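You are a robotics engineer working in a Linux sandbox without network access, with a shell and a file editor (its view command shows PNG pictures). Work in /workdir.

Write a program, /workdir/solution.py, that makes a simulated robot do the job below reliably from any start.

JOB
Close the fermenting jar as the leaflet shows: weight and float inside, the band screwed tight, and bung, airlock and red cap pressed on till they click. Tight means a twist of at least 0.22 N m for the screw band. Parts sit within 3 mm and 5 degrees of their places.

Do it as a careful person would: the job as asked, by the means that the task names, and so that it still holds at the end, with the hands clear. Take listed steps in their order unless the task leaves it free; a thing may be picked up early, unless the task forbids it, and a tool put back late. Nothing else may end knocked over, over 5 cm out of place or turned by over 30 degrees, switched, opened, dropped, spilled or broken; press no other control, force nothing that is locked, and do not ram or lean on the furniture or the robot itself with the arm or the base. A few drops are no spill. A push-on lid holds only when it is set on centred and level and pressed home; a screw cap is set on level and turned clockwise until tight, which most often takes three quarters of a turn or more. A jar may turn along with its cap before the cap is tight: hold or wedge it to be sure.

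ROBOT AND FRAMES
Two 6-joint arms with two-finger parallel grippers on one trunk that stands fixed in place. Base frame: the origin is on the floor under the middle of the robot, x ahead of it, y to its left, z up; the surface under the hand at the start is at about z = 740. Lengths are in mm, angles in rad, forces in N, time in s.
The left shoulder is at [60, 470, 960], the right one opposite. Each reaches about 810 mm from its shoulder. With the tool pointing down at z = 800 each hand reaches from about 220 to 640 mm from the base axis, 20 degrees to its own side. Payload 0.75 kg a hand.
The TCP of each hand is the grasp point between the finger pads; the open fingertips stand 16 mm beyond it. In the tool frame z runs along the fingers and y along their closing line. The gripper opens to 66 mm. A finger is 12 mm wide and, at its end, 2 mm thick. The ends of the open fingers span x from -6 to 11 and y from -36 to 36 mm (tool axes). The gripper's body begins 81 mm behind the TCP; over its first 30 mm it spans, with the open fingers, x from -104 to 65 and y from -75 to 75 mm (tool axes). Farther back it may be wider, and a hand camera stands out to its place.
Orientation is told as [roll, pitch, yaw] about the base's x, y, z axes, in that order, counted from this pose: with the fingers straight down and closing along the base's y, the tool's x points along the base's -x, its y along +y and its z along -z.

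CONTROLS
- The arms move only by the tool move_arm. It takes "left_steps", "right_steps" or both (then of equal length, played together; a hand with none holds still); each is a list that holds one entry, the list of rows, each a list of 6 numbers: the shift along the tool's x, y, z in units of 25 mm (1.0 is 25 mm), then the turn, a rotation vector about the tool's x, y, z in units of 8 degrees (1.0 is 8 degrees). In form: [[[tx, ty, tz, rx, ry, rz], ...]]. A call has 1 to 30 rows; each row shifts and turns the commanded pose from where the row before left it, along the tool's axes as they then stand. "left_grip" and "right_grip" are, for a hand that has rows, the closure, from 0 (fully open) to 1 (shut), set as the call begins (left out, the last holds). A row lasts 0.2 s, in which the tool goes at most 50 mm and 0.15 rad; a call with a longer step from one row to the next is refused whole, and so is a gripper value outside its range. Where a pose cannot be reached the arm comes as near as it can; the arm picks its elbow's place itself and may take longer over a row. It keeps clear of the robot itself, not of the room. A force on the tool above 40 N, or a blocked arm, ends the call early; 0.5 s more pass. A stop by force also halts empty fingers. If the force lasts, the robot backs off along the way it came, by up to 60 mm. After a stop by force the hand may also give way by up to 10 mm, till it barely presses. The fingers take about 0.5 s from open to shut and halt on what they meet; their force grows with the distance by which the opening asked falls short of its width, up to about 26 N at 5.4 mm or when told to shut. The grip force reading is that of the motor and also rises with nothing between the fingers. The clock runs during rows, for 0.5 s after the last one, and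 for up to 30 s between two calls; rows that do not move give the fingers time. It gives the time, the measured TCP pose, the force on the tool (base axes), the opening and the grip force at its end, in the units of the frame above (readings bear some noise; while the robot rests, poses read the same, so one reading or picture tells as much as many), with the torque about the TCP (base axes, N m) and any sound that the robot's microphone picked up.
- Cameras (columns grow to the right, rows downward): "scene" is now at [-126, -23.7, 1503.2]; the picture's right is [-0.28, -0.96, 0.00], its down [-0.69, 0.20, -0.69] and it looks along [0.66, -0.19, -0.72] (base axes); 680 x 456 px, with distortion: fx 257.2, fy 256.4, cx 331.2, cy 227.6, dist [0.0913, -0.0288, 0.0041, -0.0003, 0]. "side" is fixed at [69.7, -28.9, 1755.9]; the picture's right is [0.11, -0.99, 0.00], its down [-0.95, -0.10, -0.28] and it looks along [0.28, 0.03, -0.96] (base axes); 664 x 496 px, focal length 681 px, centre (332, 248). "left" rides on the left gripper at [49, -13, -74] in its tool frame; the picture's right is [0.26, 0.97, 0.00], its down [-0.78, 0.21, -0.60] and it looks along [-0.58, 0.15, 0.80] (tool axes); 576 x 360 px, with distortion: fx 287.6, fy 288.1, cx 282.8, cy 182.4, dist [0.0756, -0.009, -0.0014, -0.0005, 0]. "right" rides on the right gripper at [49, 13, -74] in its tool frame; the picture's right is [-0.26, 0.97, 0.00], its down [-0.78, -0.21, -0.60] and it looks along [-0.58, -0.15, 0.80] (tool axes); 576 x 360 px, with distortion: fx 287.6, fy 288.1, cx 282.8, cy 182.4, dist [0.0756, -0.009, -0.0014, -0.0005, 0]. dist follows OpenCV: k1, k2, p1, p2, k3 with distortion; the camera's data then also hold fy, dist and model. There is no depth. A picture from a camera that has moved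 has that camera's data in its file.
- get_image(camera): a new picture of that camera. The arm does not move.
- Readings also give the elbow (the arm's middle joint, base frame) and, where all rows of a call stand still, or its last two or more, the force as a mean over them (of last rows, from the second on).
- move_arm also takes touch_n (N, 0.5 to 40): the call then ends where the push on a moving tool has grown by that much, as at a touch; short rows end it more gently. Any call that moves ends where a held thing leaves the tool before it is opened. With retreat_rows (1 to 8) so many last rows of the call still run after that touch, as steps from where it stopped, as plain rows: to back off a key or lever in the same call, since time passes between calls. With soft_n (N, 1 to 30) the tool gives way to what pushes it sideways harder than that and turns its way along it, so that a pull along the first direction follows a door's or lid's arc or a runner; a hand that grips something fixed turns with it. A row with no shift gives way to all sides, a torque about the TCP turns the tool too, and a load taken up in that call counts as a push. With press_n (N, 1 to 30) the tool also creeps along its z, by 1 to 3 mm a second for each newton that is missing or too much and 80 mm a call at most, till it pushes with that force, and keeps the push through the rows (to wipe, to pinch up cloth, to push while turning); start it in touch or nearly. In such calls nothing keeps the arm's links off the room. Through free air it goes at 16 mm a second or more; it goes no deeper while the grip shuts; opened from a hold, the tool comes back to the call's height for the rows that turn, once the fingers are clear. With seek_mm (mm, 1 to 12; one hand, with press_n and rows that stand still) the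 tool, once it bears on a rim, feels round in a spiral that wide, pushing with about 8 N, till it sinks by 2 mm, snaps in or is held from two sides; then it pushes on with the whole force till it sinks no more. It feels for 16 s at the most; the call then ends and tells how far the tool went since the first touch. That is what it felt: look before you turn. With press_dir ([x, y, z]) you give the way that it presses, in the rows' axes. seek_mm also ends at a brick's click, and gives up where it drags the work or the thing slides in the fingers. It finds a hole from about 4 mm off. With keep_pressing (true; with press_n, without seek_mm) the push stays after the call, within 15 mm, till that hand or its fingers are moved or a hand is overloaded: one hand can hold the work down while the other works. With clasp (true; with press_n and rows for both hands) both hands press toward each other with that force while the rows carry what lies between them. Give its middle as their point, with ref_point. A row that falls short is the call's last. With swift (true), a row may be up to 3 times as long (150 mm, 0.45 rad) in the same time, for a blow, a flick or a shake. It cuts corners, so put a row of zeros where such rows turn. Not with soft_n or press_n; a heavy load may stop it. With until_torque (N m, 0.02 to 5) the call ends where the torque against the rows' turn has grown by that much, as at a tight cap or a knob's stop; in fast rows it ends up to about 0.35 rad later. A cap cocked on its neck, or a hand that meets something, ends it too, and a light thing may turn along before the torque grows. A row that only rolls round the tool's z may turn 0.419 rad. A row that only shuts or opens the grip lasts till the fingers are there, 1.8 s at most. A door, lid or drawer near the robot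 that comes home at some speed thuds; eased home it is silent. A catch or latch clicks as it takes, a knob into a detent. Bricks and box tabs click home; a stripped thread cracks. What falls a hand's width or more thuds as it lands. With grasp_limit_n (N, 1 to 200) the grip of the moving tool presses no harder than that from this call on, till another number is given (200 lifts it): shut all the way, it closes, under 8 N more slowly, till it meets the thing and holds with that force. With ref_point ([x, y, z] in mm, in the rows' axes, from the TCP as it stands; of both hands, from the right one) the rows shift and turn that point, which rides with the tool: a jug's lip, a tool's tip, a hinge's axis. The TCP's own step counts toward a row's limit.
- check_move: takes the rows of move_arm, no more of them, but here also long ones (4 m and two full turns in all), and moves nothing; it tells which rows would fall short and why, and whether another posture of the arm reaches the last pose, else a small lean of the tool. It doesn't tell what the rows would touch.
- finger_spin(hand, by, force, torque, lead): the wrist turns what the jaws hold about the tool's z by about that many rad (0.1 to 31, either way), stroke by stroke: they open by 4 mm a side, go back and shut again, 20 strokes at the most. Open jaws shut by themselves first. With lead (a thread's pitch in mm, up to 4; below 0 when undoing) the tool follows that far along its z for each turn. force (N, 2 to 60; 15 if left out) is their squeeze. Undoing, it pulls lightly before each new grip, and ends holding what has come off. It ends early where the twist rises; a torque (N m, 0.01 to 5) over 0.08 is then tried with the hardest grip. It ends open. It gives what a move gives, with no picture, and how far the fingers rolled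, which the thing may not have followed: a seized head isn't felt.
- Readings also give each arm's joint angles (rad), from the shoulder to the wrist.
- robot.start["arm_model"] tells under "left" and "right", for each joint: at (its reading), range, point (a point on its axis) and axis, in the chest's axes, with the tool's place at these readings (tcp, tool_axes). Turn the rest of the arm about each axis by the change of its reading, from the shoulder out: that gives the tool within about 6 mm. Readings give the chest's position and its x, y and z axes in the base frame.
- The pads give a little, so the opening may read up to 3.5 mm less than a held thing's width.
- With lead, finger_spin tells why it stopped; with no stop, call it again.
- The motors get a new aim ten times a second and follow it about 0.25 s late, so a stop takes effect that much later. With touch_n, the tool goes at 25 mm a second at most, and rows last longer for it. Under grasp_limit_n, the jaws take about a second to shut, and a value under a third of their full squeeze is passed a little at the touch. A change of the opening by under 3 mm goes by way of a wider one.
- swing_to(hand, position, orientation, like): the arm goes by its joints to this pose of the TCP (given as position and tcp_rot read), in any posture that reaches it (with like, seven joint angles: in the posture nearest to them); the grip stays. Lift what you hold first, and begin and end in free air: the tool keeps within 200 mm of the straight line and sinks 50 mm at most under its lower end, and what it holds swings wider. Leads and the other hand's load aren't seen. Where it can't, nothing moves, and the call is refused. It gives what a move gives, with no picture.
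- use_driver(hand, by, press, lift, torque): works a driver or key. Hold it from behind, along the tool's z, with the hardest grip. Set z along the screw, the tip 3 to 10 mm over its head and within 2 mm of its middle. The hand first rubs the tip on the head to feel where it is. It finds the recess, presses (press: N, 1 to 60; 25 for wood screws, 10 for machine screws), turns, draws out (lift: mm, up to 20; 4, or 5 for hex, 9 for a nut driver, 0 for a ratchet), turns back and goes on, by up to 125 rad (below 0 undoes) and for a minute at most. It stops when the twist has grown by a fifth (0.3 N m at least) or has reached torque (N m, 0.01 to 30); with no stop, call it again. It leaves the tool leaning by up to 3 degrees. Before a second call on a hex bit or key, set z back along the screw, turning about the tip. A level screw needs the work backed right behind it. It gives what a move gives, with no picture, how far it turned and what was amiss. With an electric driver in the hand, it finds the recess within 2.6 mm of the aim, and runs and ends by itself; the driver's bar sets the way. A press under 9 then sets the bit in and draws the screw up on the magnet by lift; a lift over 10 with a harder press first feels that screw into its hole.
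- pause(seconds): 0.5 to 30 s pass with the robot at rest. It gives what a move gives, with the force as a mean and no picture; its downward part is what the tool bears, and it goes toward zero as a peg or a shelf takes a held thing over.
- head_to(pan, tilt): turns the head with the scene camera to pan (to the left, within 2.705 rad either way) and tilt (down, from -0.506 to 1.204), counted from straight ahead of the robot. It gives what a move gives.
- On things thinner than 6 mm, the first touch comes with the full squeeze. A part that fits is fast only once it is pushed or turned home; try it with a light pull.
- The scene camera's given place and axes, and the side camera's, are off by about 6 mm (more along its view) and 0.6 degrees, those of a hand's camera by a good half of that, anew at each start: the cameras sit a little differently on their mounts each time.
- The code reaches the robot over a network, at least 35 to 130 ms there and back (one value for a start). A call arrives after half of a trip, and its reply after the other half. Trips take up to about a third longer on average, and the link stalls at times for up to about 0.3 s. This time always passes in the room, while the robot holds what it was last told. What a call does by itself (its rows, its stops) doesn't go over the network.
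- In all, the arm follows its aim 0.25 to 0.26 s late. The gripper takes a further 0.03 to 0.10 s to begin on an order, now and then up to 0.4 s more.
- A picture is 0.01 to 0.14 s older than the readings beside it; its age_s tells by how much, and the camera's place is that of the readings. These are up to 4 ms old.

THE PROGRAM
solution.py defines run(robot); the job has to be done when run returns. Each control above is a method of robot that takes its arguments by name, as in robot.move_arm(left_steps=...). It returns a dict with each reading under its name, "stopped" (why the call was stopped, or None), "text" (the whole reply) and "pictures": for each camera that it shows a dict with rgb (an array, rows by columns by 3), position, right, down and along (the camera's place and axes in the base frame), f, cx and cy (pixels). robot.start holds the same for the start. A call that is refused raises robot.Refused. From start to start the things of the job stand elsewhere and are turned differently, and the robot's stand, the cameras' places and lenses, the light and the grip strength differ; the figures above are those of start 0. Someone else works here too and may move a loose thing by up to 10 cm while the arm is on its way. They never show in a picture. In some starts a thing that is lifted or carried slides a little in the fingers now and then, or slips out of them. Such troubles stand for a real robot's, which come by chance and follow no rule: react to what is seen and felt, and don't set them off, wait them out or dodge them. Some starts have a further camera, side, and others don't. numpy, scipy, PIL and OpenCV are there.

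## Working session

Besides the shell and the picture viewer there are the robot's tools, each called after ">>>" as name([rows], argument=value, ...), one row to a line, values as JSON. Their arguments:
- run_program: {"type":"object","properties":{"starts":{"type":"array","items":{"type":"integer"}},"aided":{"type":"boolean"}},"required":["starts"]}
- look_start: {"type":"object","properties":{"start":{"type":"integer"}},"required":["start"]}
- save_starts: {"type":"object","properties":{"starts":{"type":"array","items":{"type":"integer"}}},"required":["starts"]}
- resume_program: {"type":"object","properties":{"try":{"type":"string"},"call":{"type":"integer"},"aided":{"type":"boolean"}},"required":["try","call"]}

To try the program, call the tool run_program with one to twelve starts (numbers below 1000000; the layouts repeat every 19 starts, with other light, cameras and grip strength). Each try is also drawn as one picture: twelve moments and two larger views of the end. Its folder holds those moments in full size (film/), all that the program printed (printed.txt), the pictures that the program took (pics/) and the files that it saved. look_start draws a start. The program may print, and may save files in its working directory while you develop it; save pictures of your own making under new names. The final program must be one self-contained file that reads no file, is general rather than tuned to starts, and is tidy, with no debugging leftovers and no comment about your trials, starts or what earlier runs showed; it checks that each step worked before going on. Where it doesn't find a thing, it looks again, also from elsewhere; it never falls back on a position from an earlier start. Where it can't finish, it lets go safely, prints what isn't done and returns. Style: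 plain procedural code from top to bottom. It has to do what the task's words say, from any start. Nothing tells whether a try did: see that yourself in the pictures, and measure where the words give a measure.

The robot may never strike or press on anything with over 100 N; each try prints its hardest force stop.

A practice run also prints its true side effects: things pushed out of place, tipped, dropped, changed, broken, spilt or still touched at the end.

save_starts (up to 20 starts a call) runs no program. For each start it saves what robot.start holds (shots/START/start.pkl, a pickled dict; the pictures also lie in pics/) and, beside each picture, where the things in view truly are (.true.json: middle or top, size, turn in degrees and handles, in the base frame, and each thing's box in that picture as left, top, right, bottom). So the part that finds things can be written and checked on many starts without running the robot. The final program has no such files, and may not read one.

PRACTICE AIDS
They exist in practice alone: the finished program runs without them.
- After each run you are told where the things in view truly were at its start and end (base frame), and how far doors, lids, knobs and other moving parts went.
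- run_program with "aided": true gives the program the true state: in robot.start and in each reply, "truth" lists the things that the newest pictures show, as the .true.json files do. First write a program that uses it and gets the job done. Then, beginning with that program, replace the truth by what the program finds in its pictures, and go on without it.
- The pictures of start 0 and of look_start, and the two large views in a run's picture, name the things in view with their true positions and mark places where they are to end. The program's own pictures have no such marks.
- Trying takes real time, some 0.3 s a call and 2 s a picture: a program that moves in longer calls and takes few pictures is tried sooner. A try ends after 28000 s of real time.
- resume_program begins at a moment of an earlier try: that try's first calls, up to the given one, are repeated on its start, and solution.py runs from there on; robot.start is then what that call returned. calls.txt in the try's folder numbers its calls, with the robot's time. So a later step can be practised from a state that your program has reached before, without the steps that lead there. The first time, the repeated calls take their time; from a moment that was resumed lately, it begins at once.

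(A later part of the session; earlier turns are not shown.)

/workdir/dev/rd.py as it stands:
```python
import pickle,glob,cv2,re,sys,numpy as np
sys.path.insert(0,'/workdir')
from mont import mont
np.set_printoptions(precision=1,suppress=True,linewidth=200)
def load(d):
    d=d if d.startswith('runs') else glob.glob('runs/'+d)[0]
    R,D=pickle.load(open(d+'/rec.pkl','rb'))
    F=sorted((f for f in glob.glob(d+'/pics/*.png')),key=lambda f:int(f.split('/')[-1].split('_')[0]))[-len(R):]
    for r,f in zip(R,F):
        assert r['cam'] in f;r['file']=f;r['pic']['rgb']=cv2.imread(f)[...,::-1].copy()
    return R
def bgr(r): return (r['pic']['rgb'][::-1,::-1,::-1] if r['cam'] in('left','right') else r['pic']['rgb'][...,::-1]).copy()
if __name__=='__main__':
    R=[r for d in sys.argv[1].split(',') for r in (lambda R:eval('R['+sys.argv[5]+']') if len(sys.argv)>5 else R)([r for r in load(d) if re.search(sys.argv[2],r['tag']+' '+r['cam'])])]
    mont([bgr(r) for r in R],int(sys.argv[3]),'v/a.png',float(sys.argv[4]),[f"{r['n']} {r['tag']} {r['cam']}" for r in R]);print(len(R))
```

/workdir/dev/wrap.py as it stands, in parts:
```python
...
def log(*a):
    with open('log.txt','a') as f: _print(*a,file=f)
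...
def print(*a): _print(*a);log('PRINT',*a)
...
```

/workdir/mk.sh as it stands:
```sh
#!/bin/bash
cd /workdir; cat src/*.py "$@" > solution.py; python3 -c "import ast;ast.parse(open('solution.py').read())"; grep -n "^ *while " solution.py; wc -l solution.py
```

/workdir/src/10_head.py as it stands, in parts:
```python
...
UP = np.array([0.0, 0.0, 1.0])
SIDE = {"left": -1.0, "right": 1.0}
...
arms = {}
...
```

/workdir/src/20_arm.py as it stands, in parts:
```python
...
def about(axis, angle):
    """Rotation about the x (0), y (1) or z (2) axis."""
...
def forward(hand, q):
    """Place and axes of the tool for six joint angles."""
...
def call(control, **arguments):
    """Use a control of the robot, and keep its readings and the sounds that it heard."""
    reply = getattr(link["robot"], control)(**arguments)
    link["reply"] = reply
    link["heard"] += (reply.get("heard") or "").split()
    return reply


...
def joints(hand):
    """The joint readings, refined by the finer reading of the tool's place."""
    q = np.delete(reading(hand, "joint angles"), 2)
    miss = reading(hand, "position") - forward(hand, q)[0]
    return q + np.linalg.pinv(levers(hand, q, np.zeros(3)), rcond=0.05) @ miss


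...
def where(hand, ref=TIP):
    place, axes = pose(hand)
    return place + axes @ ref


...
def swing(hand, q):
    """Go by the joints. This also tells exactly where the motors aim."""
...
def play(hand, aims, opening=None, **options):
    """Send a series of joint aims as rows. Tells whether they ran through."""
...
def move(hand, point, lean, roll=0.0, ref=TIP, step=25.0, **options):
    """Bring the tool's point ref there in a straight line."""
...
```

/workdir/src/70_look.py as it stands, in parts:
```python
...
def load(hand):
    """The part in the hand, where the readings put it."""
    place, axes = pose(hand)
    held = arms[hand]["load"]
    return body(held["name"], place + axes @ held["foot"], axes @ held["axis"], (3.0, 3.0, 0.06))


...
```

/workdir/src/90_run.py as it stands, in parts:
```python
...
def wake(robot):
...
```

View /workdir/start0/pics/000_side.png

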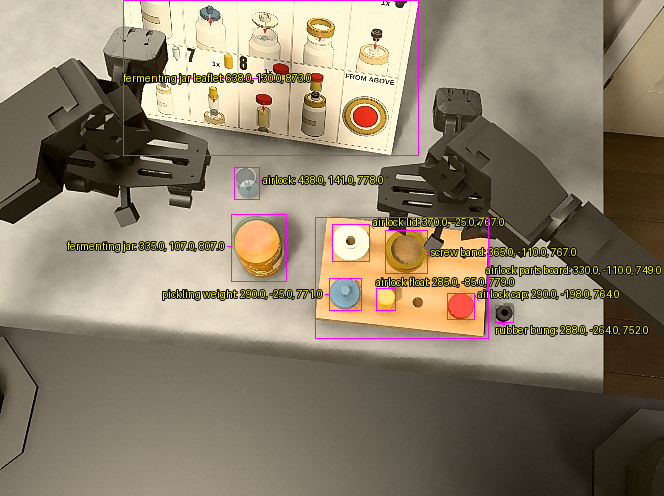

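```bash
cd /workdir; cat > dev/td.py <<'E'
exec(open('dev/off.py').read())
R,D=pickle.load(open('runs/037_start8/rec.pkl','rb'))
print(R[-1]['last'].keys())
print([round(1000*SIDE[h]*(p[-1][5]-q[5]),0) for h,q0,p,L,q,k,t in D if t.startswith('do_step screwed') or t.startswith('do_step tight')])
for d in('8','5'):
  R,D=pickle.load(open(f'runs/037_start{d}/rec.pkl','rb'))
  for h,q0,p,L,q,k,t in D:
    if len(p)==1 and ('lid' in t or 'weight' in t) and not t.startswith('pick') and d=='8':
        P=lambda q:forward(h,q)[0]+forward(h,q)[1]@[0,0,28]
        A=about(2,SIDE[h]*q0[0])
        print(t[:18].ljust(18),'want',(P(p[-1])-P(q0))@A,'err',(P(q)-P(p[-1]))@A,'dq',1000*(p[-1]-q0)[[0,1,4]],'eq',1000*(q-p[-1])[[0,1,2,3,4]],'L',1000*L[:,[1,4]].T.ravel())
E
python3 dev/td.py | cut -c1-190 | sed 's/np.float64//g'
```

```text
dict_keys(['stopped', 'clock', 'left_position', 'left_tcp_rot', 'left_wrist_force', 'left_wrist_torque', 'left_grip_width', 'left_finger_force', 'left_joint angles', 'left_elbow', 'right_pos
[(-3.0), (6.0), (5.0), (4.0), (3.0), (9.0), (12.0), (7.0), (10.0), (3.0), (12.0)
do_step weight     want [-0.6 -1.7 25. ] err [-3.   0.8 -8. ] dq [  3.9 -47.8  42. ] eq [-1.1 13.1  2.  -0.8 -0.1] L [-18.   -8.7  -1.   -3. ]
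do_step weight     want [3.4 1.  8. ] err [-1.2 -0.4 -2. ] dq [-2.1 -1.7 28.2] eq [ 1.2  1.9  3.  -1.1 -0.7] L [-28.5  -8.7  -1.   -2.9]
bring_over left we want [-0.1 -1.1 -9.5] err [-0.1  1.3  2.2] dq [ 2.6 19.3 -5.6] eq [-3.  -5.6  1.9  0.9 -0.6] L [-40.5  -5.2  -4.   -0.9]
bring_over left we want [ 0.1 -2.1 -7.2] err [-1.2  0.6 -1.1] dq [ 4.5 14.9 -5.7] eq [-1.6  1.6  0.5  1.2  3.9] L [-40.5  -0.7  -3.8  -0.9]
bring_over left we want [1.2 0.2 1.2] err [ 0.7 -0.1  1.5] dq [ 0.1 -1.8 -4.8] eq [-0.3 -2.6 -0.3  1.1 -1.9] L [-40.5  -2.   -5.4  -0.9]
bring_over left we want [-0.4  0.2 -2.3] err [ 0.6 -0.2 -1.5] dq [0.  4.6 0. ] eq [-0.   1.9  2.6  1.1 -7.2] L [-38.4  -2.   -4.6  -0.9]
bring_over left we want [-0.7  0.3  1.4] err [ 0.2 -0.1  0.9] dq [-0.2 -3.3  4.5] eq [-0.1 -3.4  3.2  1.  -4.4] L [-38.4  -3.5  -4.6  -0.9]
do_step weight     want [-0.2  0.1 -4. ] err [ 0.2 -0.3 -0. ] dq [ 0.1  8.1 -2.2] eq [ 0.2 -1.5  3.   1.1 -4.7] L [-35.7  -3.5  -4.6   0.9]
do_step weight     want [-0.2  0.5 -4. ] err [-0.3 -0.3 -1.3] dq [-0.5  8.1 -2.4] eq [ 0.2  0.6  3.9  1.1 -4.9] L [-35.7  -3.5  -4.6   0.9]
do_step weight     want [ 0.3  0.3 -4. ] err [-1.  -0.5 -0.8] dq [-0.2  8.4 -4.7] eq [ 0.8  1.4 -0.2  0.6  4.3] L [-35.7  -3.5  -4.6   0.9]
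do_step weight     want [ 1.   0.8 -4. ] err [-0.7 -0.7 -1.8] dq [-1.3  8.7 -8.5] eq [ 1.2  2.7  1.4  0.6 -0. ] L [-35.7  -3.5  -4.6   0.9]
do_step weight     want [ 0.8  1.  -4. ] err [-0.6 -1.1 -0.5] dq [-1.7  8.6 -7.4] eq [ 1.9 -2.2  5.7  0.7 -5. ] L [-35.7  -3.5  -4.6   0.9]
do_step weight     want [ 0.6  1.4 -4. ] err [-0.3 -1.3 -0.6] dq [-2.6  8.5 -6.9] eq [ 2.9 -1.5  5.  -1.2 -5.5] L [-35.7  -3.5  -4.6   0.9]
do_step weight     want [ 0.4  1.5 -4. ] err [-0.6 -1.3 -0.9] dq [-3.4  8.4 -5.8] eq [ 3.1 -2.6  8.3 -1.3 -8.9] L [-35.7  -3.5  -4.6   0.9]
do_step weight     want [ 0.7  1.3 -4. ] err [ 0.  -0.9  0.8] dq [-3.1  8.6 -7.4] eq [ 1.6 -4.7  6.   0.8 -7.2] L [-35.7  -3.5  -4.6   0.9]
do_step weight     want [-0.   0.5 -1.8] err [ 0.2 -0.4  1.5] dq [-0.8  3.7 -1.9] eq [ 1.2 -5.3  4.5 -1.  -5.2] L [-35.7  -3.5  -4.6   0.9]
do_step weight     want [-0.2 -0.1 -3.5] err [0.7 0.1 3.5] dq [-0.3  7.3 -3. ] eq [ 0.5 -9.7  5.6 -1.9 -6.8] L [-35.7  -3.5  -4.6   0.9]
do_step lid        want [-0.7  0.6 25. ] err [ -2.7  -0.1 -10. ] dq [  0.5 -56.9  60.1] eq [-0.4 17.8  0.7  3.2 -3.9] L [-20.4  -6.3 -10.    0.1]
do_step lid        want [3.3 0.1 9.9] err [-2.   0.4 -3.8] dq [  0.2 -13.2  30.7] eq [  2.7   5.3   0.6 -19.7   4.1] L [-34.6  -6.3 -10.    1.7]
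bring_over right l want [ 0.2 -4.1 -7.1] err [ 0.   1.5 -1.7] dq [-5.2 11.5 -5.1] eq [ 2.3  4.1 -3.2 -0.5  2.4] L [-37.8  -6.9 -10.   -1.6]
bring_over right l want [ 0.  -1.  -3.3] err [ 1.  -0.4  0.5] dq [-1.5  5.3 -2.2] eq [  0.    5.8 -13.8  -2.8  10.3] L [-37.8 -10.2 -10.9  -1.6]
bring_over right l want [-1.   2.3 -0.7] err [ 0.2 -1.7  0.4] dq [2.7 0.  5.2] eq [-1.9  0.2 -1.6 -2.6  1.3] L [-37.8 -14.9 -15.   -1.6]
bring_over right l want [-0.   3.1  0. ] err [ 0.1 -0.   0.3] dq [3.9 0.  0. ] eq [ 0.6 -0.4 -0.  -2.8 -0.2] L [-37.8 -14.9 -15.   -2.2]
bring_over right l want [-0.  -1.7 -0.6] err [0.6 1.7 1. ] dq [-3.2  0.8  0. ] eq [ 3.1 -0.7 -0.5 -2.8 -2.4] L [-37.8 -14.9 -15.   -2.2]
bring_over right l want [-0.7 -3.4 -1.1] err [-0.6  0.7  0.3] dq [-5.6  0.9  3.7] eq [ 0.  -1.1  0.1  4.1  3.4] L [-37.8 -14.3 -15.   -2.2]
bring_over right l want [ 0.6  0.4 -0.3] err [-0.  -0.6  0.7] dq [ 1.5  1.  -3.4] eq [-1.6 -0.8 -0.8  3.1  1.7] L [-37.8 -13.5 -15.   -3.5]
bring_over right l want [-0.1  1.8 -0.8] err [ 0.6 -1.4  1. ] dq [3.4 1.2 0. ] eq [-1.9 -1.2  0.7 -0.6 -3.4] L [-37.8 -12.8 -15.   -3.5]
bring_over right l want [-0.2  0.9 -1.7] err [ 0.9 -0.3  2. ] dq [1.1 2.5 0. ] eq [-0.7 -2.7  1.3  1.1 -5.5] L [-37.8 -11.8 -15.   -3.5]
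bring_over right l want [-0.9 -0.8 -1.9] err [0.5 0.9 0.2] dq [-0.9  2.1  3.9] eq [ 1.1  0.4 -0.5  1.1 -2.1] L [-37.8  -9.7 -15.   -3.5]
bring_over right l want [-0.5 -2.1 -0.3] err [0.5 1.  0.5] dq [-2.9  0.   2.6] eq [ 2.4 -0.2 -0.1 -3.5 -2.6] L [-37.8 -10.  -15.   -2.7]
bring_over right l want [-0.5 -1.1 -0.3] err [0.1 1.  0.2] dq [-2.5  0.   2.8] eq [ 2.3 -0.5  0.6 -3.6 -1.1] L [-37.8 -10.  -15.   -1.6]
do_step lid        want [-0.1 -1.  -4. ] err [0.  0.8 2.1] dq [-2.3  6.4 -2.2] eq [ 0.1 -3.2 -0.2  4.4  1.6] L [-37.8 -10.  -15.   -1.2]
do_step lid        want [-0.  -0.5 -4.1] err [ 1.4 -0.7  1.7] dq [ 0.3  6.5 -2.8] eq [-1.2 -1.4  0.3  1.2 -7.1] L [-37.8 -10.  -15.   -1.2]
do_step lid        want [-1.4  2.1 -4.1] err [ 1.1 -1.9  4. ] dq [3.4 5.1 5. ] eq [-3.5 -4.8 -1.   3.3 -2.3] L [-37.8 -10.  -15.   -1.2]
do_step lid        want [-1.1  3.1 -6.1] err [ 1.4 -2.3  6. ] dq [5.3 8.7 1.8] eq [-4.2 -8.2 -0.1  3.4 -3.4] L [-37.8 -10.  -15.   -1.2]
do_step lid        want [-0.3  2.4 25.2] err [ 0.4 -1.5 -6.1] dq [  4.2 -40.2  16.4] eq [-2.   9.5  1.5 -0.6 -6.9] L [-37.8 -10.  -15.   -1.2]
do_step lid        want [-0.7 -2.  25. ] err [-3.2  1.8 -9. ] dq [ -4.7 -56.   58.1] eq [  4.4  15.3  -0.6 -10.7   3.7] L [-20.9  -4.7 -10.2  -0.6]
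do_step lid        want [3.8 0.9 8.9] err [ 1.2 -0.3  0.2] dq [-0.1 -9.4 29.5] eq [ 0.4  3.  -7.7 -7.6  6.6] L [-33.2  -4.7 -10.2  -2.1]
bring_over right l want [ 1.5 -2.2 -4.9] err [-1.4  0.4 -4.3] dq [ -1.7   9.4 -11.2] eq [ 0.3  6.7 -2.9  1.4  8.4] L [-38.7  -3.6 -10.2  -5. ]
bring_over right l want [ 1.4  0.2 -0.7] err [ 1.  -0.3  3.9] dq [ 0.7  2.6 -8.5] eq [-0.3 -3.  -5.1 -0.6  2.4] L [-38.7  -8.9 -13.5  -5. ]
bring_over right l want [-1.   1.1 -3.9] err [-0.6 -0.5 -1.9] dq [1.4 5.2 3.3] eq [-1.2  2.7 -0.8  1.5  3.4] L [-38.7  -6.5 -14.5  -5. ]
bring_over right l want [ 0.6 -0.2  0.9] err [0.7 0.1 0.2] dq [ 0.1 -0.9 -2.6] eq [-0.2  1.  -1.3  1.5 -2.5] L [-38.7  -8.7 -14.5  -5. ]
bring_over right l want [-0.8 -0.8 -0.5] err [0.8 0.8 0.6] dq [-0.8  0.   4. ] eq [ 0.8 -0.2 -0.   1.5 -3.9] L [-39.5  -8.7 -13.5  -5. ]
bring_over right l want [-0.7 -1.5 -0.5] err [0.7 1.5 0.5] dq [-1.8  0.   3.9] eq [ 1.8  0.   0.   1.5 -3.9] L [-39.5  -8.7 -13.5  -3.4]
bring_over right l want [-0.7 -2.2 -0.5] err [-0.3  2.1  0.7] dq [-2.9  0.   3.9] eq [ 2.   0.6 -4.9  4.3  7.8] L [-39.5  -8.7 -13.5  -1.9]
bring_over right l want [ 0.4 -2.7 -0.5] err [ 0.   1.7 -1.2] dq [-2.9  1.2 -2.3] eq [ 2.7 -0.4  5.7 -0.8 -7.4] L [-39.5  -8.7 -13.5  -5. ]
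bring_over right l want [ 0.2 -1.4  1.4] err [ 0.1  2.  -0.8] dq [-2.3 -2.   0. ] eq [ 2.2  1.5  0.2  3.2 -1.6] L [-39.5  -8.4 -10.6  -5. ]
do_step lid        want [-0.5 -2.4 -4.2] err [ 0.4  2.5 -0.3] dq [-2.7  6.1  0. ] eq [ 3.9  0.8  0.3 -0.5 -2.7] L [-40.6  -8.4 -10.6  -5. ]
do_step lid        want [-0.2 -3.  -3.9] err [0.9 3.6 0.1] dq [-4.6  6.  -1.5] eq [  4.5   6.  -12.6   3.5   9. ] L [-40.6  -8.4 -10.6  -5. ]
```

```bash
cd /workdir; cat > dev/td.py <<'E'
exec(open('dev/off.py').read())
R,D=pickle.load(open('runs/037_start8/rec.pkl','rb'))
print([k for k in R[-1]['last'].keys() if not k.startswith('right')])
print(*[int(1000*SIDE[h]*(p[-1][5]-q[5])) for h,q0,p,L,q,k,t in D if t.startswith('do_step screwed') or t.startswith('do_step tight')])
for H in SIDE:
  for j in (0,3,5): print(H,j,*[int(round(1000*(q-p[-1])[j])) for h,q0,p,L,q,k,t in D if h==H and 'push' not in k])
E
python3 dev/td.py | cut -c1-700 | sed 's/np.float64//g'; grep -n -i "swing" runs/032*/calls.txt | head -8; grep -n "" runs/032*/calls.txt | sed -n 5,14p | cut -c1-150
```

```text
['stopped', 'clock', 'left_position', 'left_tcp_rot', 'left_wrist_force', 'left_wrist_torque', 'left_grip_width', 'left_finger_force', 'left_joint angles', 'left_elbow', 'chest position', 'chest axes', 'head pan, tilt']
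-3 6 4 4 2 8 12 6 9 3 12 6 8 8 12 0 0 0 10 5 10 9 5 4 19 15 26 30 0 -3 1 0 0 0 0 0 1 0 35 0 40 0 0
left 0 0 0 3 2 2 -2 1 1 2 1 2 3 2 0 -1 -2 -4 -1 1 -1 2 -1 -3 -2 0 0 0 0 0 1 1 2 3 3 2 1 1 4 2 4 2 -2 3 -8 2 -1 -1 -2 -3 -3 -1 -1 0 -3 -4 -4 -4 -3 -1 0 0 -1 -4 -7 -5 0 0 -1 -1 -1 -1 -1 -1 -2 -3 0 -3 -6 2 2 1 -3 -4 -8 -4 1 -7
left 3 -2 2 0 -5 -2 0 -2 1 -1 -1 -4 -1 -1 -1 -1 -1 3 -1 -1 -1 -1 1 1 1 1 1 1 1 1 1 1 1 -1 -1 1 -1 -2 -1 1 -1 -2 -2 0 8 -2 1 1 1 1 1 1 2 -1 4 1 1 3 3 3 3 3 1 0 3 1 1 1 1 1 1 3 1 1 1 1 2 1 1 -2 -1 -3 1 -2 3 -2 3 -1
left 5 2 -1 -1 5 -4 -4 2 0 0 2 4 2 -2 -2 -2 -2 -2 4 -3 3 4 -8 -6 -2 -2 -2 -2 -4 -4 -2 -2 -2 5 1 -4 -1 3 1 -1 4 -2 0 0 -10 4 -3 -3 -3 -3 -3 -3 -1 2 -3 -3 1 1 1 3 3 1 1 -3 -3 2 2 2 0 2 0 0 0 0 0 2 0 -5 0 7 7 2 2 -2 0 -5 7 0
right 0 4 4 1 5 3 -3 10 -4 -3 0 1 1 1 0 0 0 -1 -1 0 3 3 3 2 2 0 -2 1 3 0 -2 -2 -1 1 2 2 0 -1 -4 -4 -2 -1 2 4 6 4 2 1 0 -2 -3 -2 -2 0 2 6 -3 -1 1 2 5 7 6 4 0 1 4 0 0 0 -1 0 1 2 2 3 2 4 4 4 0 2 4 6 3 3 2 2 0 2 0 0 1 1 2 3 4 4 3 3 3 3 2 1 1 -1 -1 2 -4 -2 -3 7 0 11 6 2 -2 7 0 4 8 -3 -1
right 3 -2 1 0 -5 -3 0 -2 3 1 -3 -10 -17 1 18 18 15 11 11 3 -20 -4 3 3 -1 -3 -3 -3 -3 4 3 -1 1 1 -4 -4 4 1 3 3 -1 -3 -6 -4 -4 -10 -4 6 3 -6 4 -15 18 3 -6 0 11 6 -10 4 -13 -15 -6 -11 -8 4 -4 6 1 -1 1 1 1 1 4 -1 3 -1 3 -4 4 4 -46 -48 25 -15 -29 -62 -27 -1 -3 -1 -3 -3 -3 -4 -3 -3 -1 1 1 1 1 -3 -1 3 1 -3 31 48 24 -3 -3 -1 -3 -1 -1 -1 3 0 -3 8 -22
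right 5 4 5 3 10 5 -6 10 -2 -4 5 10 16 2 -17 -17 -14 -9 -14 -4 20 9 -2 -2 -2 5 -1 3 3 -6 -6 -1 -1 -4 1 1 -6 -6 -6 -6 -1 -2 10 6 6 11 5 -8 -8 6 -8 13 -20 -6 10 5 -14 -4 10 -5 10 19 7 9 10 -7 9 -6 1 3 -4 -2 -2 -2 -6 3 1 1 -2 7 0 0 56 56 -28 16 30 66 33 -3 6 0 2 5 5 5 5 4 4 0 0 0 -2 0 -2 -5 0 5 -35 -49 -27 5 -2 7 7 -4 -2 2 -2 2 9 -9 17
3:3 7.5 s swing_to
9:9 73.0 s swing_to
10:10 73.8 s swing_to
11:11 74.7 s swing_to
12:12 75.5 s swing_to
13:13 76.3 s swing_to
14:14 77.2 s swing_to
15:15 78.0 s swing_to
5:5 10.2 s pause
6:6 40.8 s pause
7:7 71.4 s pause
8:8 72.2 s move_arm
9:9 73.0 s swing_to
10:10 73.8 s swing_to
11:11 74.7 s swing_to
12:12 75.5 s swing_to
13:13 76.3 s swing_to
14:14 77.2 s swing_to
```

```bash
cd /workdir; ls runs | grep -E "^03[0-3]"; for r in runs/031* runs/032*; do echo == $r; sed -n '/^def run/,$p' $r/solution.py | head -40; head -c 2500 $r/log.txt; break; done; r=$(ls -d runs/032* | head -1); sed -n '/^def run/,$p' $r/solution.py | head -40; head -c 3000 $r/log.txt
```

```text
030_start0
031_start0
031_start4
031_start9
032_start4
033_start7
== runs/031_start0
def run(robot):
    init(robot);park('left');h='right'
    log([k for k in S['last']])
    for p,t in(([330,60,930],0.6),):
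        go(h,[330,-200,1000],lean(azim(h,p),t));go(h,p)
        def L(tag):
            q=qof(h);u=wound(h);log(tag,round(S['last']['clock'],1),'q',((q-q0)*1e3).round(1),'u',(u*1e3).round(1),'aim',((q+u-q0)*1e3).round(1),'p',(pose(h)[0]-p).round(1))
        q0=ik(h,*S['cmd'][h]);L('arr')
        for s in(2,4,8,16,30): note(robot.pause(seconds=s));L('wait')
        for wig in(0,0.16):
            for i in range(8): jstep(h,np.array([0,.0005,0,0,0,0]),wig=wig);L(f'sh .5 {wig}')
            for i in range(8): jstep(h,np.array([0,-.0005,0,0,0,0]),wig=wig);L(f'sh -.5 {wig}')
        for j in range(6):
            for d in(.03,-.06,.03): jstep(h,np.eye(6)[j]*d);L(f'j{j} {d}')
['stopped', 'text', 'clock', 'left_position', 'left_tcp_rot', 'left_wrist_force', 'left_wrist_torque', 'left_grip_width', 'left_finger_force', 'left_joint angles', 'left_elbow', 'right_position', 'right_tcp_rot', 'right_wrist_force', 'right_wrist_torque', 'right_grip_width', 'right_finger_force', 'right_joint angles', 'right_elbow', "left joints allow a turn about the tool's z of", 'chest position', 'chest axes', 'head pan, tilt', 'truth', 'pictures']
arr 7.7 q [ 3.3 -6.8 11.9 -9.  -4.1  5. ] u [ 3.4  1.7 12.7  1.5  6.8  6.1] aim [ 6.6 -5.1 24.6 -7.6  2.7 11.1] p [-1.8 -1.6 -0.2]
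wait 10.3 q [  3.3  -4.2   7.8 -10.   -2.4   5. ] u [-3.4  2.4 13.2  0.5  6.9  5. ] aim [-0.  -1.9 21.  -9.5  4.5 10. ] p [-1.4 -1.  -0.3]
wait 14.9 q [  3.2  -2.9   4.8 -10.   -0.9   5. ] u [-2.7  1.  10.   0.4  5.4  5.1] aim [ 0.5 -1.9 14.8 -9.7  4.5 10.1] p [-1.1 -0.6 -0.1]
wait 23.4 q [  3.   -1.2   2.4 -10.1  -1.1   5. ] u [-2.6  0.1  6.5  0.2  3.7  2. ] aim [ 0.4 -1.1  8.9 -9.8  2.6  7. ] p [-0.7 -0.1 -0.1]
wait 40.0 q [  3.7   0.9   0.8 -11.9   0.2   7. ] u [-1.2 -0.8  3.   0.1  2.   1.5] aim [  2.5   0.2   3.8 -11.8   2.2   8.5] p [-0.8  0.1 -0.9]
wait 70.5 q [  3.    3.4  -0.2 -12.1   0.8   7. ] u [-0.5 -0.8  0.9  0.1  0.6  1. ] aim [  2.5   2.6   0.7 -11.9   1.4   8. ] p [-0.4  0.  -2. ]
sh .5 0 71.9 q [  3.    3.4  -0.2 -12.1   0.8   7. ] u [ 1.9 -0.8  0.4  0.1  0.3 -3.9] aim [  4.9   2.6   0.2 -12.    1.1   3.1] p [-0.4  0.  -2. ]
sh .5 0 73.4 q [  3.    3.5  -0.2 -12.1   0.8   7. ] u [ 3.9 -1.  -0.4  0.4  0.2 -2.3] aim [  6.9   2.5  -0.6 -11.7   1.    4.7] p [-0.4  0.  -2.1]
sh .5 0 74.8 q [  2.8   3.2   0.5 -12.1  -0.    7. ] u [ 2.3 -2.  -1.6  0.6 -0.4  2.8] aim [  5.1   1.2  -1.1 -11.5  -0.4   9.8] p [-0.3 -0.1 -2.1]
sh .5 0 76.1 q [  2.8   3.4   0.5 -12.1  -0.1   7. ] u [ 1.  -1.6 -1.   0.1 -0.  -2.1] aim [  3.8   1.8  -0.5 -12.   -0.1   4.9] p [-0.3 -0.1 -2.2]
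sh .5 0 77.5 q [  2.8   3.6   0.5 -12.1  -0.1   7. ] u [ 2.4 -1.5 -1.6  0.  -0.3 -2.5] aim [  5.2   2.   -1.1 -12.1  -0.4   4.5] p [-0.3 -0.1 -2.3]
sh .5 0 78.9 q [  2.7   3.5   1.  -12.1  -1.7   7. ] u [ 4.  -2.9 -3.7  0.3 -1.  -2.4] aim [  6.8   0.6  -2.7 -11.9  -2.7   4.6] p [-0.2  0.  -2.3]
sh .5 0 80.2 q [ 3.2  3.7  1.2 -9.   3.9  3. ] u [ 7.2  2.   9.8 -0.2  4.9 -7.8] aim [10.3  5.7 11.1 -9.2  8.8 -4.8] p [-1.2 -0.6 -3.1]
sh .5 0 81.6 q [ 3.1  4.   0.3 -9.1  4.5  3. ] u [ 3.4  2.1  9.7 -0.9  4.9 -8.8] aim [ 6.5  6.2 10.  -9.9  9.3 -5.8] p [-1.1 -0.5 -3. ]
sh -.5 0 83.0 q [ 3.2  4.4 -0.8 -9.   5.6  3. def run(robot):
    init(robot);park('left');h='right';p=[330,60,930];t=.75
    go(h,[330,-200,1000],lean(azim(h,p),t));q0=ik(h,np.array(p),lean(azim(h,p),t));log(q0)
    def L(tag): log(tag,round(S['last']['clock'],1),round(S['dt'],1),'q',((qof(h)-q0)*1e3).round(1),'p',(pose(h)[0]-p).round(1))
    r=swing(h,q0);L('arr');log([l for l in r['text'].split('\n') if not l.startswith(('left','right','chest','head','clock'))])
    log(robot.check_move(right_steps=[[[0,0,40,0,0,0]]])['text'])
    for s in(2,30,30): note(robot.pause(seconds=s));L('wait')
    go(h);L('zero row')
    for j in(1,2,4):
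        for d in(.005,.01,.02,.03,0,-.03,0): swing(h,q0+np.eye(6)[j]*d);L(f'j{j} {d}')
    swing(h,q0+[0,.04,0,0,0,0]);L('sh40');go(h);L('zero');note(robot.pause(seconds=20));L('wait')
[ 1.1   0.46  1.55 -0.    0.39  0.  ]
arr 7.5 1.8 q [ 1.6  5.1 16.5  2.   8.   2. ] p [ -3.7  -4.8 -10.8]
[]
right hand would fall short: row 1 (row 1: joint 2 at its end (1 is at the shoulder); short by 803.0 mm and 0.0 rad; no clear posture reaches the last pose from here)
wait 10.2 1.8 q [ 1.5  6.7 13.6 -3.   7.8  5. ] p [ -2.9  -4.3 -10.5]
wait 40.8 1.8 q [ 0.8 11.7  7.7 -3.1  4.9  5. ] p [ -1.7  -2.8 -10.7]
wait 71.4 1.8 q [ 0.4 13.3  7.6 -5.   5.4  7. ] p [ -1.4  -3.1 -11.7]
zero row 72.2 1.8 q [ 0.4 13.3  7.6 -5.   5.4  7. ] p [ -1.4  -3.1 -11.7]
j1 0.005 73.0 0.5 q [ 0.3 13.4  7.5 -5.   3.3  7. ] p [ -1.2  -2.8 -11.4]
j1 0.01 73.8 0.6 q [ 0.5 13.4  7.6 -5.  -0.2  7. ] p [ -1.1  -2.3 -11. ]
j1 0.02 74.7 0.6 q [ 0.6 26.3  6.9 -3.  -0.7  3. ] p [ -1.4  -2.5 -18.3]
j1 0.03 75.5 0.6 q [ 0.4 37.5  6.4 -5.   6.7  7. ] p [ -1.9  -4.  -25.7]
j1 0 76.3 0.6 q [ 0.3 37.6  7.1 -2.   5.1  3. ] p [ -2.   -3.9 -25.8]
j1 -0.03 77.2 0.6 q [0.5 5.7 6.  2.  6.6 2. ] p [-1.7 -2.3 -6.7]
j1 0 78.0 1.2 q [ 0.7  6.4  5.7 -2.   6.3  2. ] p [-1.5 -2.3 -7. ]
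j2 0.005 78.8 0.5 q [ 0.7  6.   8.1 -9.   0.2  5. ] p [-0.9 -2.3 -6.9]
j2 0.01 79.6 0.6 q [ 0.8  6.1 13.9 -1.9 -0.5  2. ] p [-2.1 -3.4 -9.2]
j2 0.02 80.4 0.6 q [ 0.5  6.3 20.   2.  -0.5 -0. ] p [ -3.   -4.9 -11.8]
j2 0.03 81.2 0.5 q [ 0.2  6.2 30.8  2.   0.9 -0. ] p [ -4.3  -7.9 -16.2]
j2 0 82.1 0.6 q [ 1.   7.9 16.6 -2.9  6.9  2. ] p [ -3.   -5.1 -12.3]
j2 -0.03 82.9 0.6 q [  0.6   9.1 -18.7   0.    6.6   2. ] p [1.4 3.6 1.3]
j2 0 83.8 1.2 q [ 0.5  8.2  2.7  0.   1.  -0. ] p [-0.8 -0.9 -6.1]
j4 0.005 84.6 0.6 q [ 0.3  8.2  3.2  2.   3.2 -2. ] p [-1.  -1.3 -6.6]
j4 0.01 85.4 0.6 q [ 0.4  8.4  6.1  7.   4.6 -5. ] p [-1.9 -2.  -8.1]
j4 0.02 86.2 0.5 q [ 0.5  8.3  5.8  7.  20.4 -7. ] p [ -3.  -4. -10.]
j4 0.03 87.0 0.5 q [  0.3   8.1   6.7  16.   23.9 -17. ] p [ -3.9  -4.4 -10.7]
j4 0 87.8 0.6 q [-0.2  8.9  6.2 -2.1  6.7  5. ] p [-1.1 -2.8 -8.7]
j4 -0.03 88.7 0.5 q [ -0.    8.6   6.9  -3.  -17.9   7. ] p [ 0.4  0.3 -5.5]
j4 0 89.5 1.5 q [ 0.1  9.3  6.5 -3.  -4.2  7. ] p [-0.5 -1.4 -7.6]
sh40 90.4 0.7 q [ 0.3 44.   6.2 -9.   2.7 12. ] p [ -1.4  -3.9 -28.9]
zero 91.2 0.7 q [ 0.2 44.3  6.4 -9.   2.7 12. ] p [ -1.4  -4.  -29.2]
wait 111.8 0.7 q [ 0.3 49.3  5.7 -9.   4.5 12. ] p [ -1.6  -4.3 -32.1]
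```

```bash
cd /workdir; grep "^j0\|^j3" runs/031*/log.txt | cut -c1-90; cat > /tmp/t.py <<'E'
def run(robot):
    wake(robot);h='right';p=np.array([380.,60,960]);ln=.7
    move(h,np.array([330.,-200,1020]),ln);move(h,p+40*UP,ln);move(h,p,ln)
    call('pause',seconds=3)
    q0=joints(h);a0=arms[h]['aim'].copy();A=about(2,SIDE[h]*q0[0]);p0=where(h)
    def L(t): log(t,'aim',1000*(arms[h]['aim']-a0),'q',1000*(joints(h)-q0),'p',np.round((where(h)-p0)@A,2).tolist())
    E=np.eye(6)
    for d in [1]*8+[-1]*14+[1]*6:
        play(h,[arms[h]['aim']+E[0]*d*.001]);L('row')
    for d in [1]*8+[-1]*14+[1]*6:
        swing(h,arms[h]['aim']+E[0]*d*.001-arms[h]['lead'].mean(0));L('swing')
    for d in [1]*6+[-1]*12:
        a=arms[h]['aim']+E[0]*d*.001
        play(h,[a+E[5]*.06,a]);L('rollwig')
E
./mk.sh /tmp/t.py dev/wrap.py
```

```text
runs/031_start0/log.txt:j0 0.03 119.1 q [31.7  7.4 -4.6 -4.9  5.5 -0. ] u [-2.2 -2.1 -4.3 
runs/031_start0/log.txt:j0 -0.06 120.6 q [-29.3   6.1  -2.2  -6.9   4.1   3. ] u [-3.4 -1.
runs/031_start0/log.txt:j0 0.03 122.0 q [ 2.2  6.9 -2.8 -2.8  3.5  3. ] u [ 2.7 -1.3 -2.6 
runs/031_start0/log.txt:j3 0.03 131.8 q [ 1.1 -0.3 -7.9 26.   2.5 -3. ] u [ 4.1 -6.1 -4.2 
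runs/031_start0/log.txt:j3 -0.06 133.2 q [  1.    0.2  -7.7 -26.1   2.5  -5. ] u [-0.7 -4.
runs/031_start0/log.txt:j3 0.03 134.5 q [  0.7   0.5  -7.3 -10.1   3.7  -0. ] u [  2.4  -1
runs/031_start4/log.txt:j0 0.03 120.9 q [ 30.    9.1  -5.3 -13.9   9.6   5. ] u [ 3.7 -1.1
runs/031_start4/log.txt:j0 -0.06 122.5 q [-32.1  10.6  -7.6 -10.1  10.5   2. ] u [ 0.7 -1.
runs/031_start4/log.txt:j0 0.03 123.9 q [-0.6  9.9 -6.1 -9.2  9.3  7. ] u [-1.6  0.7  2.8 
runs/031_start4/log.txt:j3 0.03 133.9 q [-0.7 -1.7 -2.1  6.8  2.9 10. ] u [  0.9  -5.6  -5
runs/031_start4/log.txt:j3 -0.06 135.3 q [ -0.4   0.4  -2.8 -45.2   5.4   7. ] u [-5.  -0.
runs/031_start4/log.txt:j3 0.03 136.7 q [ -0.4   0.4  -2.8 -19.2   5.4   5. ] u [  3.6  -2
runs/031_start9/log.txt:j0 0.03 122.9 q [29.1 12.1 -9.4 -2.1 12.7 -3. ] u [ 1.5  2.5  2.1 
runs/031_start9/log.txt:j0 -0.06 124.6 q [-30.3  11.6  -9.   -2.1  13.1  -2. ] u [-0.4  3.
runs/031_start9/log.txt:j0 0.03 126.0 q [  5.   11.6  -9.8 -16.1  14.6  10. ] u [-2.3  3.5
runs/031_start9/log.txt:j3 0.03 136.3 q [ 1.1  1.3 -5.4 21.   2.6  5. ] u [ 2.3 -6.3 -6.6 
runs/031_start9/log.txt:j3 -0.06 137.8 q [  1.7   1.7  -5.7 -41.9   9.4   7. ] u [-3.  -3.
runs/031_start9/log.txt:j3 0.03 139.2 q [  1.8   1.8  -5.8 -13.9   9.2   9. ] u [-1.8 -1.2
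1333 solution.py
```

>>> run_program(starts=[8,0], aided=true)

```text
start 8: the program ran to its end; ended at 75 s after 80 calls; force stops 0; side effects: none; picture: runs/041_start8/film.png
truly, at the start (base frame, mm): fermenting jar middle [403.0, 103.0, 807.0], turned 56.0 degrees; pickling weight middle [325.0, -20.0, 771.0], turned -91.0 degrees; airlock lid middle [404.0, -22.0, 767.0], turned -91.0 degrees; airlock float middle [318.0, -79.0, 779.0], turned -91.0 degrees; screw band middle [397.0, -106.0, 767.0], turned -91.0 degrees; rubber bung middle [508.0, -113.0, 752.0], turned -28.0 degrees; airlock middle [485.0, -299.0, 778.0], turned 49.0 degrees; airlock cap middle [320.0, -193.0, 764.0], turned -91.0 degrees; airlock parts board middle [362.0, -106.0, 749.0], turned -91.0 degrees
truly, at the end (base frame, mm): fermenting jar middle [403.0, 103.0, 807.0], turned 56.0 degrees; pickling weight middle [325.0, -20.0, 771.0], turned -91.0 degrees; airlock lid middle [404.0, -22.0, 767.0], turned -91.0 degrees; airlock float middle [318.0, -79.0, 779.0], turned -91.0 degrees; screw band middle [397.0, -106.0, 767.0], turned -91.0 degrees; rubber bung middle [508.0, -113.0, 752.0], turned -28.0 degrees; airlock middle [485.0, -299.0, 778.0], turned 49.0 degrees; airlock cap middle [320.0, -193.0, 764.0], turned -91.0 degrees; airlock parts board middle [362.0, -106.0, 749.0], turned -91.0 degrees; fermenting jar leaflet middle [711.0, 171.0, 873.0], turned -106.0 degrees; shipping label middle [545.0, 720.0, 815.0], turned -90.0 degrees

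start 0: the program ran to its end; ended at 76 s after 80 calls; force stops 0; side effects: none; picture: runs/041_start0/film.png
truly, at the start (base frame, mm): fermenting jar middle [335.0, 107.0, 807.0], turned -3.0 degrees; pickling weight middle [290.0, -25.0, 771.0], turned -90.0 degrees; airlock lid middle [370.0, -25.0, 767.0], turned -90.0 degrees; airlock float middle [285.0, -85.0, 779.0], turned -90.0 degrees; screw band middle [365.0, -110.0, 767.0], turned -90.0 degrees; rubber bung middle [288.0, -264.0, 752.0], turned 42.0 degrees; airlock middle [438.0, 141.0, 778.0], turned -114.0 degrees; airlock cap middle [290.0, -198.0, 764.0], turned -90.0 degrees; airlock parts board middle [330.0, -110.0, 749.0], turned -90.0 degrees; fermenting jar leaflet middle [638.0, 130.0, 873.0], turned -93.0 degrees
truly, at the end (base frame, mm): fermenting jar middle [335.0, 107.0, 807.0], turned -3.0 degrees; pickling weight middle [290.0, -25.0, 771.0], turned -90.0 degrees; airlock lid middle [370.0, -25.0, 767.0], turned -90.0 degrees; airlock float middle [285.0, -85.0, 779.0], turned -90.0 degrees; screw band middle [365.0, -110.0, 767.0], turned -90.0 degrees; rubber bung middle [288.0, -264.0, 752.0], turned 42.0 degrees; airlock middle [438.0, 141.0, 778.0], turned -114.0 degrees; airlock cap middle [290.0, -198.0, 764.0], turned -90.0 degrees; airlock parts board middle [330.0, -110.0, 749.0], turned -90.0 degrees; fermenting jar leaflet middle [638.0, 130.0, 873.0], turned -93.0 degrees; shipping label middle [445.0, 770.0, 815.0], turned -90.0 degrees
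```

```bash
cd /workdir; python3 - <<'E'
import re
for d in('8','0'):
    L=[l for l in open(f'runs/041_start{d}/log.txt') if ' aim ' in l]
    for t in('row','swing','rollwig'):
        N=[[float(x) for x in re.findall(r'-?\d+\.?\d*',l)] for l in L if l.split()[0]==t]
        print(d,t);print(' aim',*['%4.0f'%n[0] for n in N]);print(' q0 ',*['%4.1f'%n[6] for n in N]);print(' q3 ',*['%4.0f'%n[9] for n in N]);print(' tan',*['%4.1f'%n[13] for n in N]);print(' rad',*['%4.1f'%n[12] for n in N])
E
```

```text
8 row
 aim    1    2    3    4    5    6    7    8    7    6    5    4    3    2    1    0   -1   -2   -3   -4   -5   -6   -5   -4   -3   -2   -1    0
 q0   0.0  0.4  0.9  0.7  2.5  3.8  6.8  8.4  8.9  8.9  7.7  6.7  3.1  3.1  3.1  3.0  3.0  2.2  1.4  0.4 -0.4 -0.6 -0.6 -0.8 -0.6 -0.7 -0.7 -0.7
 q3     0   -2   -2    2    2    2   -0   -2   -3   -3    0   -0    3    3    3   -3   -3   -3   -3   -3   -2   -3   -3   -2   -3   -3   -3   -3
 tan  0.0 -0.0  0.3  0.7  1.7  2.6  4.2  4.9  5.1  5.1  4.8  4.1  2.2  2.3  2.2  1.5  1.4  1.0  0.5 -0.1 -0.6 -0.8 -0.8 -0.8 -0.8 -0.9 -0.8 -0.8
 rad -0.0 -0.0 -0.1 -0.5 -0.5 -1.2 -1.1 -1.5 -1.7 -1.7 -1.7 -1.8 -2.0 -2.1 -2.2 -2.3 -2.8 -2.5 -2.4 -2.4 -2.1 -1.2 -1.2 -1.3 -1.5 -1.4 -1.4 -1.4
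8 swing
 aim    1    2    3    4    5    6    7    8    7    6    5    4    3    2    1    0   -1   -2   -3   -4   -5   -6   -5   -4   -3   -2   -1    0
 q0   2.3  2.5  2.6  2.6  4.8  5.3  7.8  8.3  8.4  8.2  7.3  6.8  6.8  6.7  4.5  4.5  3.8  1.4  1.4 -1.6 -1.6 -4.7 -4.7 -4.7 -4.7 -3.8 -2.3 -0.9
 q3    -5   -2   -2   -2   -2   -3   -5   -0   -0    2    3   -3   -3   -3   -3   -3   -2   -0   -0    3    3    7    7    7    7    5    3    2
 tan  0.8  1.3  1.4  1.4  2.7  2.9  4.2  5.1  5.2  5.3  4.9  3.8  3.8  3.8  2.4  2.4  2.1  0.8  0.8 -0.6 -0.6 -2.0 -2.0 -2.0 -2.0 -1.7 -1.0 -0.3
 rad -1.4 -1.4 -1.4 -1.4 -1.4 -1.4 -1.5 -1.6 -1.6 -1.6 -1.5 -1.5 -1.5 -1.6 -1.7 -1.7 -1.8 -1.6 -1.6 -1.9 -1.9 -1.6 -1.6 -1.6 -1.6 -1.6 -2.0 -2.0
8 rollwig
 aim    1    2    3    4    5    6    5    4    3    2    1    0   -1   -2   -3   -4   -5   -6
 q0   0.0  3.8  4.1  4.6  4.6  4.9  5.1  5.1  5.0  5.0  4.7  4.7  0.2 -0.3 -0.2 -0.3 -1.0 -3.1
 q3     3   -3   -3   -3   -3   -2    0   -3    2   -2   -2   -7    2    7   -0    2   -7   -3
 tan  0.4  2.0  2.2  2.5  2.5  2.8  3.2  2.8  3.4  2.9  2.7  2.0  0.4  0.7 -0.1  0.1 -1.5 -2.3
 rad -1.5 -0.9 -1.4 -1.0 -1.5 -2.1 -1.7 -1.6 -1.3 -1.3 -1.4 -2.7 -2.4 -2.6 -2.5 -2.3 -1.7 -2.5
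0 row
 aim    1    2    3    4    5    6    7    8    7    6    5    4    3    2    1    0   -1   -2   -3   -4   -5   -6   -5   -4   -3   -2   -1    0
 q0   0.0  0.2  2.7  2.7  5.0  4.8  4.8  7.1  7.1  7.1  7.1  6.6  6.5  4.1  4.1  2.0  1.7  1.8  1.7 -0.8 -2.4 -3.1 -3.1 -3.1 -2.8 -2.8 -2.8 -2.6
 q3     0   -1   -3   -3   -3   -1   -1   -3   -3   -3   -3   -0   -0    2    2    4   -1   -1   -1   -1    0    2    2    2    0    0   -1   -1
 tan  0.0 -0.0  1.3  1.3  2.7  2.9  2.9  4.0  4.0  4.0  4.0  4.0  4.0  2.8  2.8  1.7  0.9  1.0  0.9 -0.6 -1.5 -1.7 -1.7 -1.7 -1.8 -1.8 -1.8 -1.8
 rad  0.0  0.0 -0.3 -0.3 -0.2 -0.3 -0.3 -0.3 -0.3 -0.3 -0.3 -0.3 -0.4 -0.3 -0.3 -0.3  1.1  0.6  0.5  0.1  0.1  0.0  0.0  0.0 -0.1 -0.1 -0.0 -0.1
0 swing
 aim    1    2    3    4    5    6    7    8    7    6    5    4    3    2    1    0   -1   -2   -3   -4   -5   -6   -5   -4   -3   -2   -1    0
 q0  -0.0 -0.0  3.6  3.3  3.6  4.5  4.9  5.2  5.7  5.7  5.7  5.8  5.8  6.0  3.9  2.8  2.7  2.7  2.1  1.0 -1.2 -2.3 -2.5 -2.5 -2.6 -2.5 -1.6 -1.5
 q3    -3   -3   -7    9    2    0    0   -1   -1   -1   -1   -1    0    0    2    4   -3   -3   -3   -3   -3   -1   -1   -1   -1   -1   -3   -3
 tan -0.4 -0.4  1.4  3.2  2.5  2.8  3.1  3.1  3.4  3.5  3.5  3.5  3.6  3.7  2.7  2.3  1.3  1.3  0.9  0.2 -1.1 -1.6 -1.6 -1.6 -1.7 -1.6 -1.4 -1.3
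 rad -0.2 -0.2 -0.1 -0.9 -1.0 -1.0 -0.9 -1.1 -1.0 -1.1 -1.1 -1.1 -1.0 -0.8 -0.8 -0.7 -0.5 -0.5 -0.6 -0.7 -0.8 -0.6 -0.5 -0.5 -0.5 -0.5 -0.5 -0.5
0 rollwig
 aim    1    2    3    4    5    6    5    4    3    2    1    0   -1   -2   -3   -4   -5   -6
 q0  -0.7 -0.2  0.2  1.2  2.0  3.9  5.5  5.5  4.7  4.2  4.4  2.3  1.9  0.8 -0.1 -0.1 -1.6 -3.3
 q3     0    5    5    9    4    2    2    5    4    4    0    5   -3    4    4   -0    0    4
 tan -0.4  0.5  0.8  1.9  1.8  2.7  3.7  4.1  3.5  3.2  2.8  2.1  0.8  1.1  0.5 -0.0 -0.9 -1.5
 rad  0.6  0.0 -0.1 -0.2 -0.2 -0.4 -0.1 -0.8  0.0 -1.1 -0.7 -0.5 -0.8 -0.7 -0.4 -0.5 -0.6 -0.7
```

```bash
cd /workdir; grep -h -i "heard\|>>>" runs/0[1-3]*/log.txt | sed 's/^ *//' | cut -c1-120 | sed -E 's/[0-9.-]+/N/g' | sort | uniq -c | sort -rn | head -20; grep -n "heard" dev/base.py dev/ctl.py; ls runs | sed -n '20,40p'; cut -c1-150 runs/029*/log.txt | tail -30
```

```text
     11 >>> snap ['heard: snap']
      7 >>> pop ['heard: pop']
      1 low tip [N N N] lag [N N N] dq [ N  N N   N  N  N] tau [ N N N N N  N ] F [
      1 low tip [N N N] lag [N N  N] dq [  N N  N  N  N   N] tau [ N N N  N  N N ] 
      1 low tip [N N N] lag [ N N N] dq [  N N  N   N  N   N] tau [N N N  N N  N ] 
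      1 low tip [N N N ] lag [ N N N] dq [  N N  N   N  N   N] tau [ N N  N  N  N N ] 
      1 descended tip [N N N] lag [N  N N] dq [  N  N N  N   N   N] tau [N  N N  N  N  N
      1 >>> thud, thud, thud ['heard: thud, thud, thud']
      1 >>> thud, thud ['heard: thud, thud']
      1 >>> snap, pop ['heard: snap, pop']
dev/base.py:18:    if 'heard' in r.get('text',''): log('   >>>',r.get('heard'),[l for l in r['text'].split('\n') if 'heard' in l])
017_start0
018_start0
019_start0
020_start0
021_start0
022_start0
023_start0
024_start0
025_start0
026_start0
027_start0
028_start0
029_start0
030_start0
031_start0
031_start4
031_start9
032_start4
033_start7
034_start16
034_start18
start [322.3 107.2 977.7] None 50.2 ([323.0, 108.0], [956.0, 968.0], 0) ([324.0, 108.0], [887.0, 963.0], 0) ([324.0, 108.0], [875.0, 899.0], 0) 0
   truth cap [323.0, 108.0, 962.0] -75.0 0 [956.0, 968.0]
descended tip [-0.2  1.  -0.3] lag [-2.  -1.   1.1] dq [ 3. -3. -2. -2. 12. -0.] tau [-0.3  0.5  3.2 -0.1  2.5 -0. ] F [-4.9, -12.2, -1.1] w 5.0 0.0
above [324.  111.7 975.7] None 5.0 ([323.0, 108.0], [956.0, 968.0], 0) ([324.0, 108.0], [887.0, 963.0], 0) ([324.0, 108.0], [875.0, 899.0], 0) 0
   >>> snap ['heard: snap']
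tap 8 [325.  113.1 978. ] [0.08, 1.43, 2.85] 5.0 ([323.0, 108.0], [956.0, 968.0], 0) ([324.0, 108.0], [887.0, 963.0], 0) ([324.0, 108.0], [875.0, 899.
tap 12 [324.7 112.6 978.3] [-2.63, -6.1, 0.94] 5.0 ([323.0, 108.0], [956.0, 968.0], 0) ([324.0, 108.0], [887.0, 963.0], 0) ([324.0, 108.0], [875.0, 89
   >>> pop ['heard: pop']
tap 16 [325.  113.3 980. ] [0.59, 2.55, 4.05] 5.0 ([323.0, 108.0], [956.0, 968.0], 0) ([324.0, 109.0], [887.0, 963.0], 0) ([324.0, 109.0], [875.0, 899
tap 20 [325.4 113.2 978.9] [-1.25, -2.41, 2.56] 5.0 ([323.0, 108.0], [956.0, 968.0], 0) ([324.0, 109.0], [887.0, 963.0], 0) ([324.0, 109.0], [875.0, 8
tap 24 [325.7 112.7 978.5] [-1.55, -2.96, 2.36] 5.0 ([323.0, 109.0], [956.0, 968.0], 0) ([324.0, 109.0], [887.0, 963.0], 0) ([324.0, 109.0], [875.0, 8
tap 28 [325.9 113.1 977.9] [-2.23, -4.87, 0.41] 5.0 ([324.0, 109.0], [956.0, 968.0], 0) ([324.0, 109.0], [887.0, 963.0], 0) ([324.0, 109.0], [875.0, 8
```

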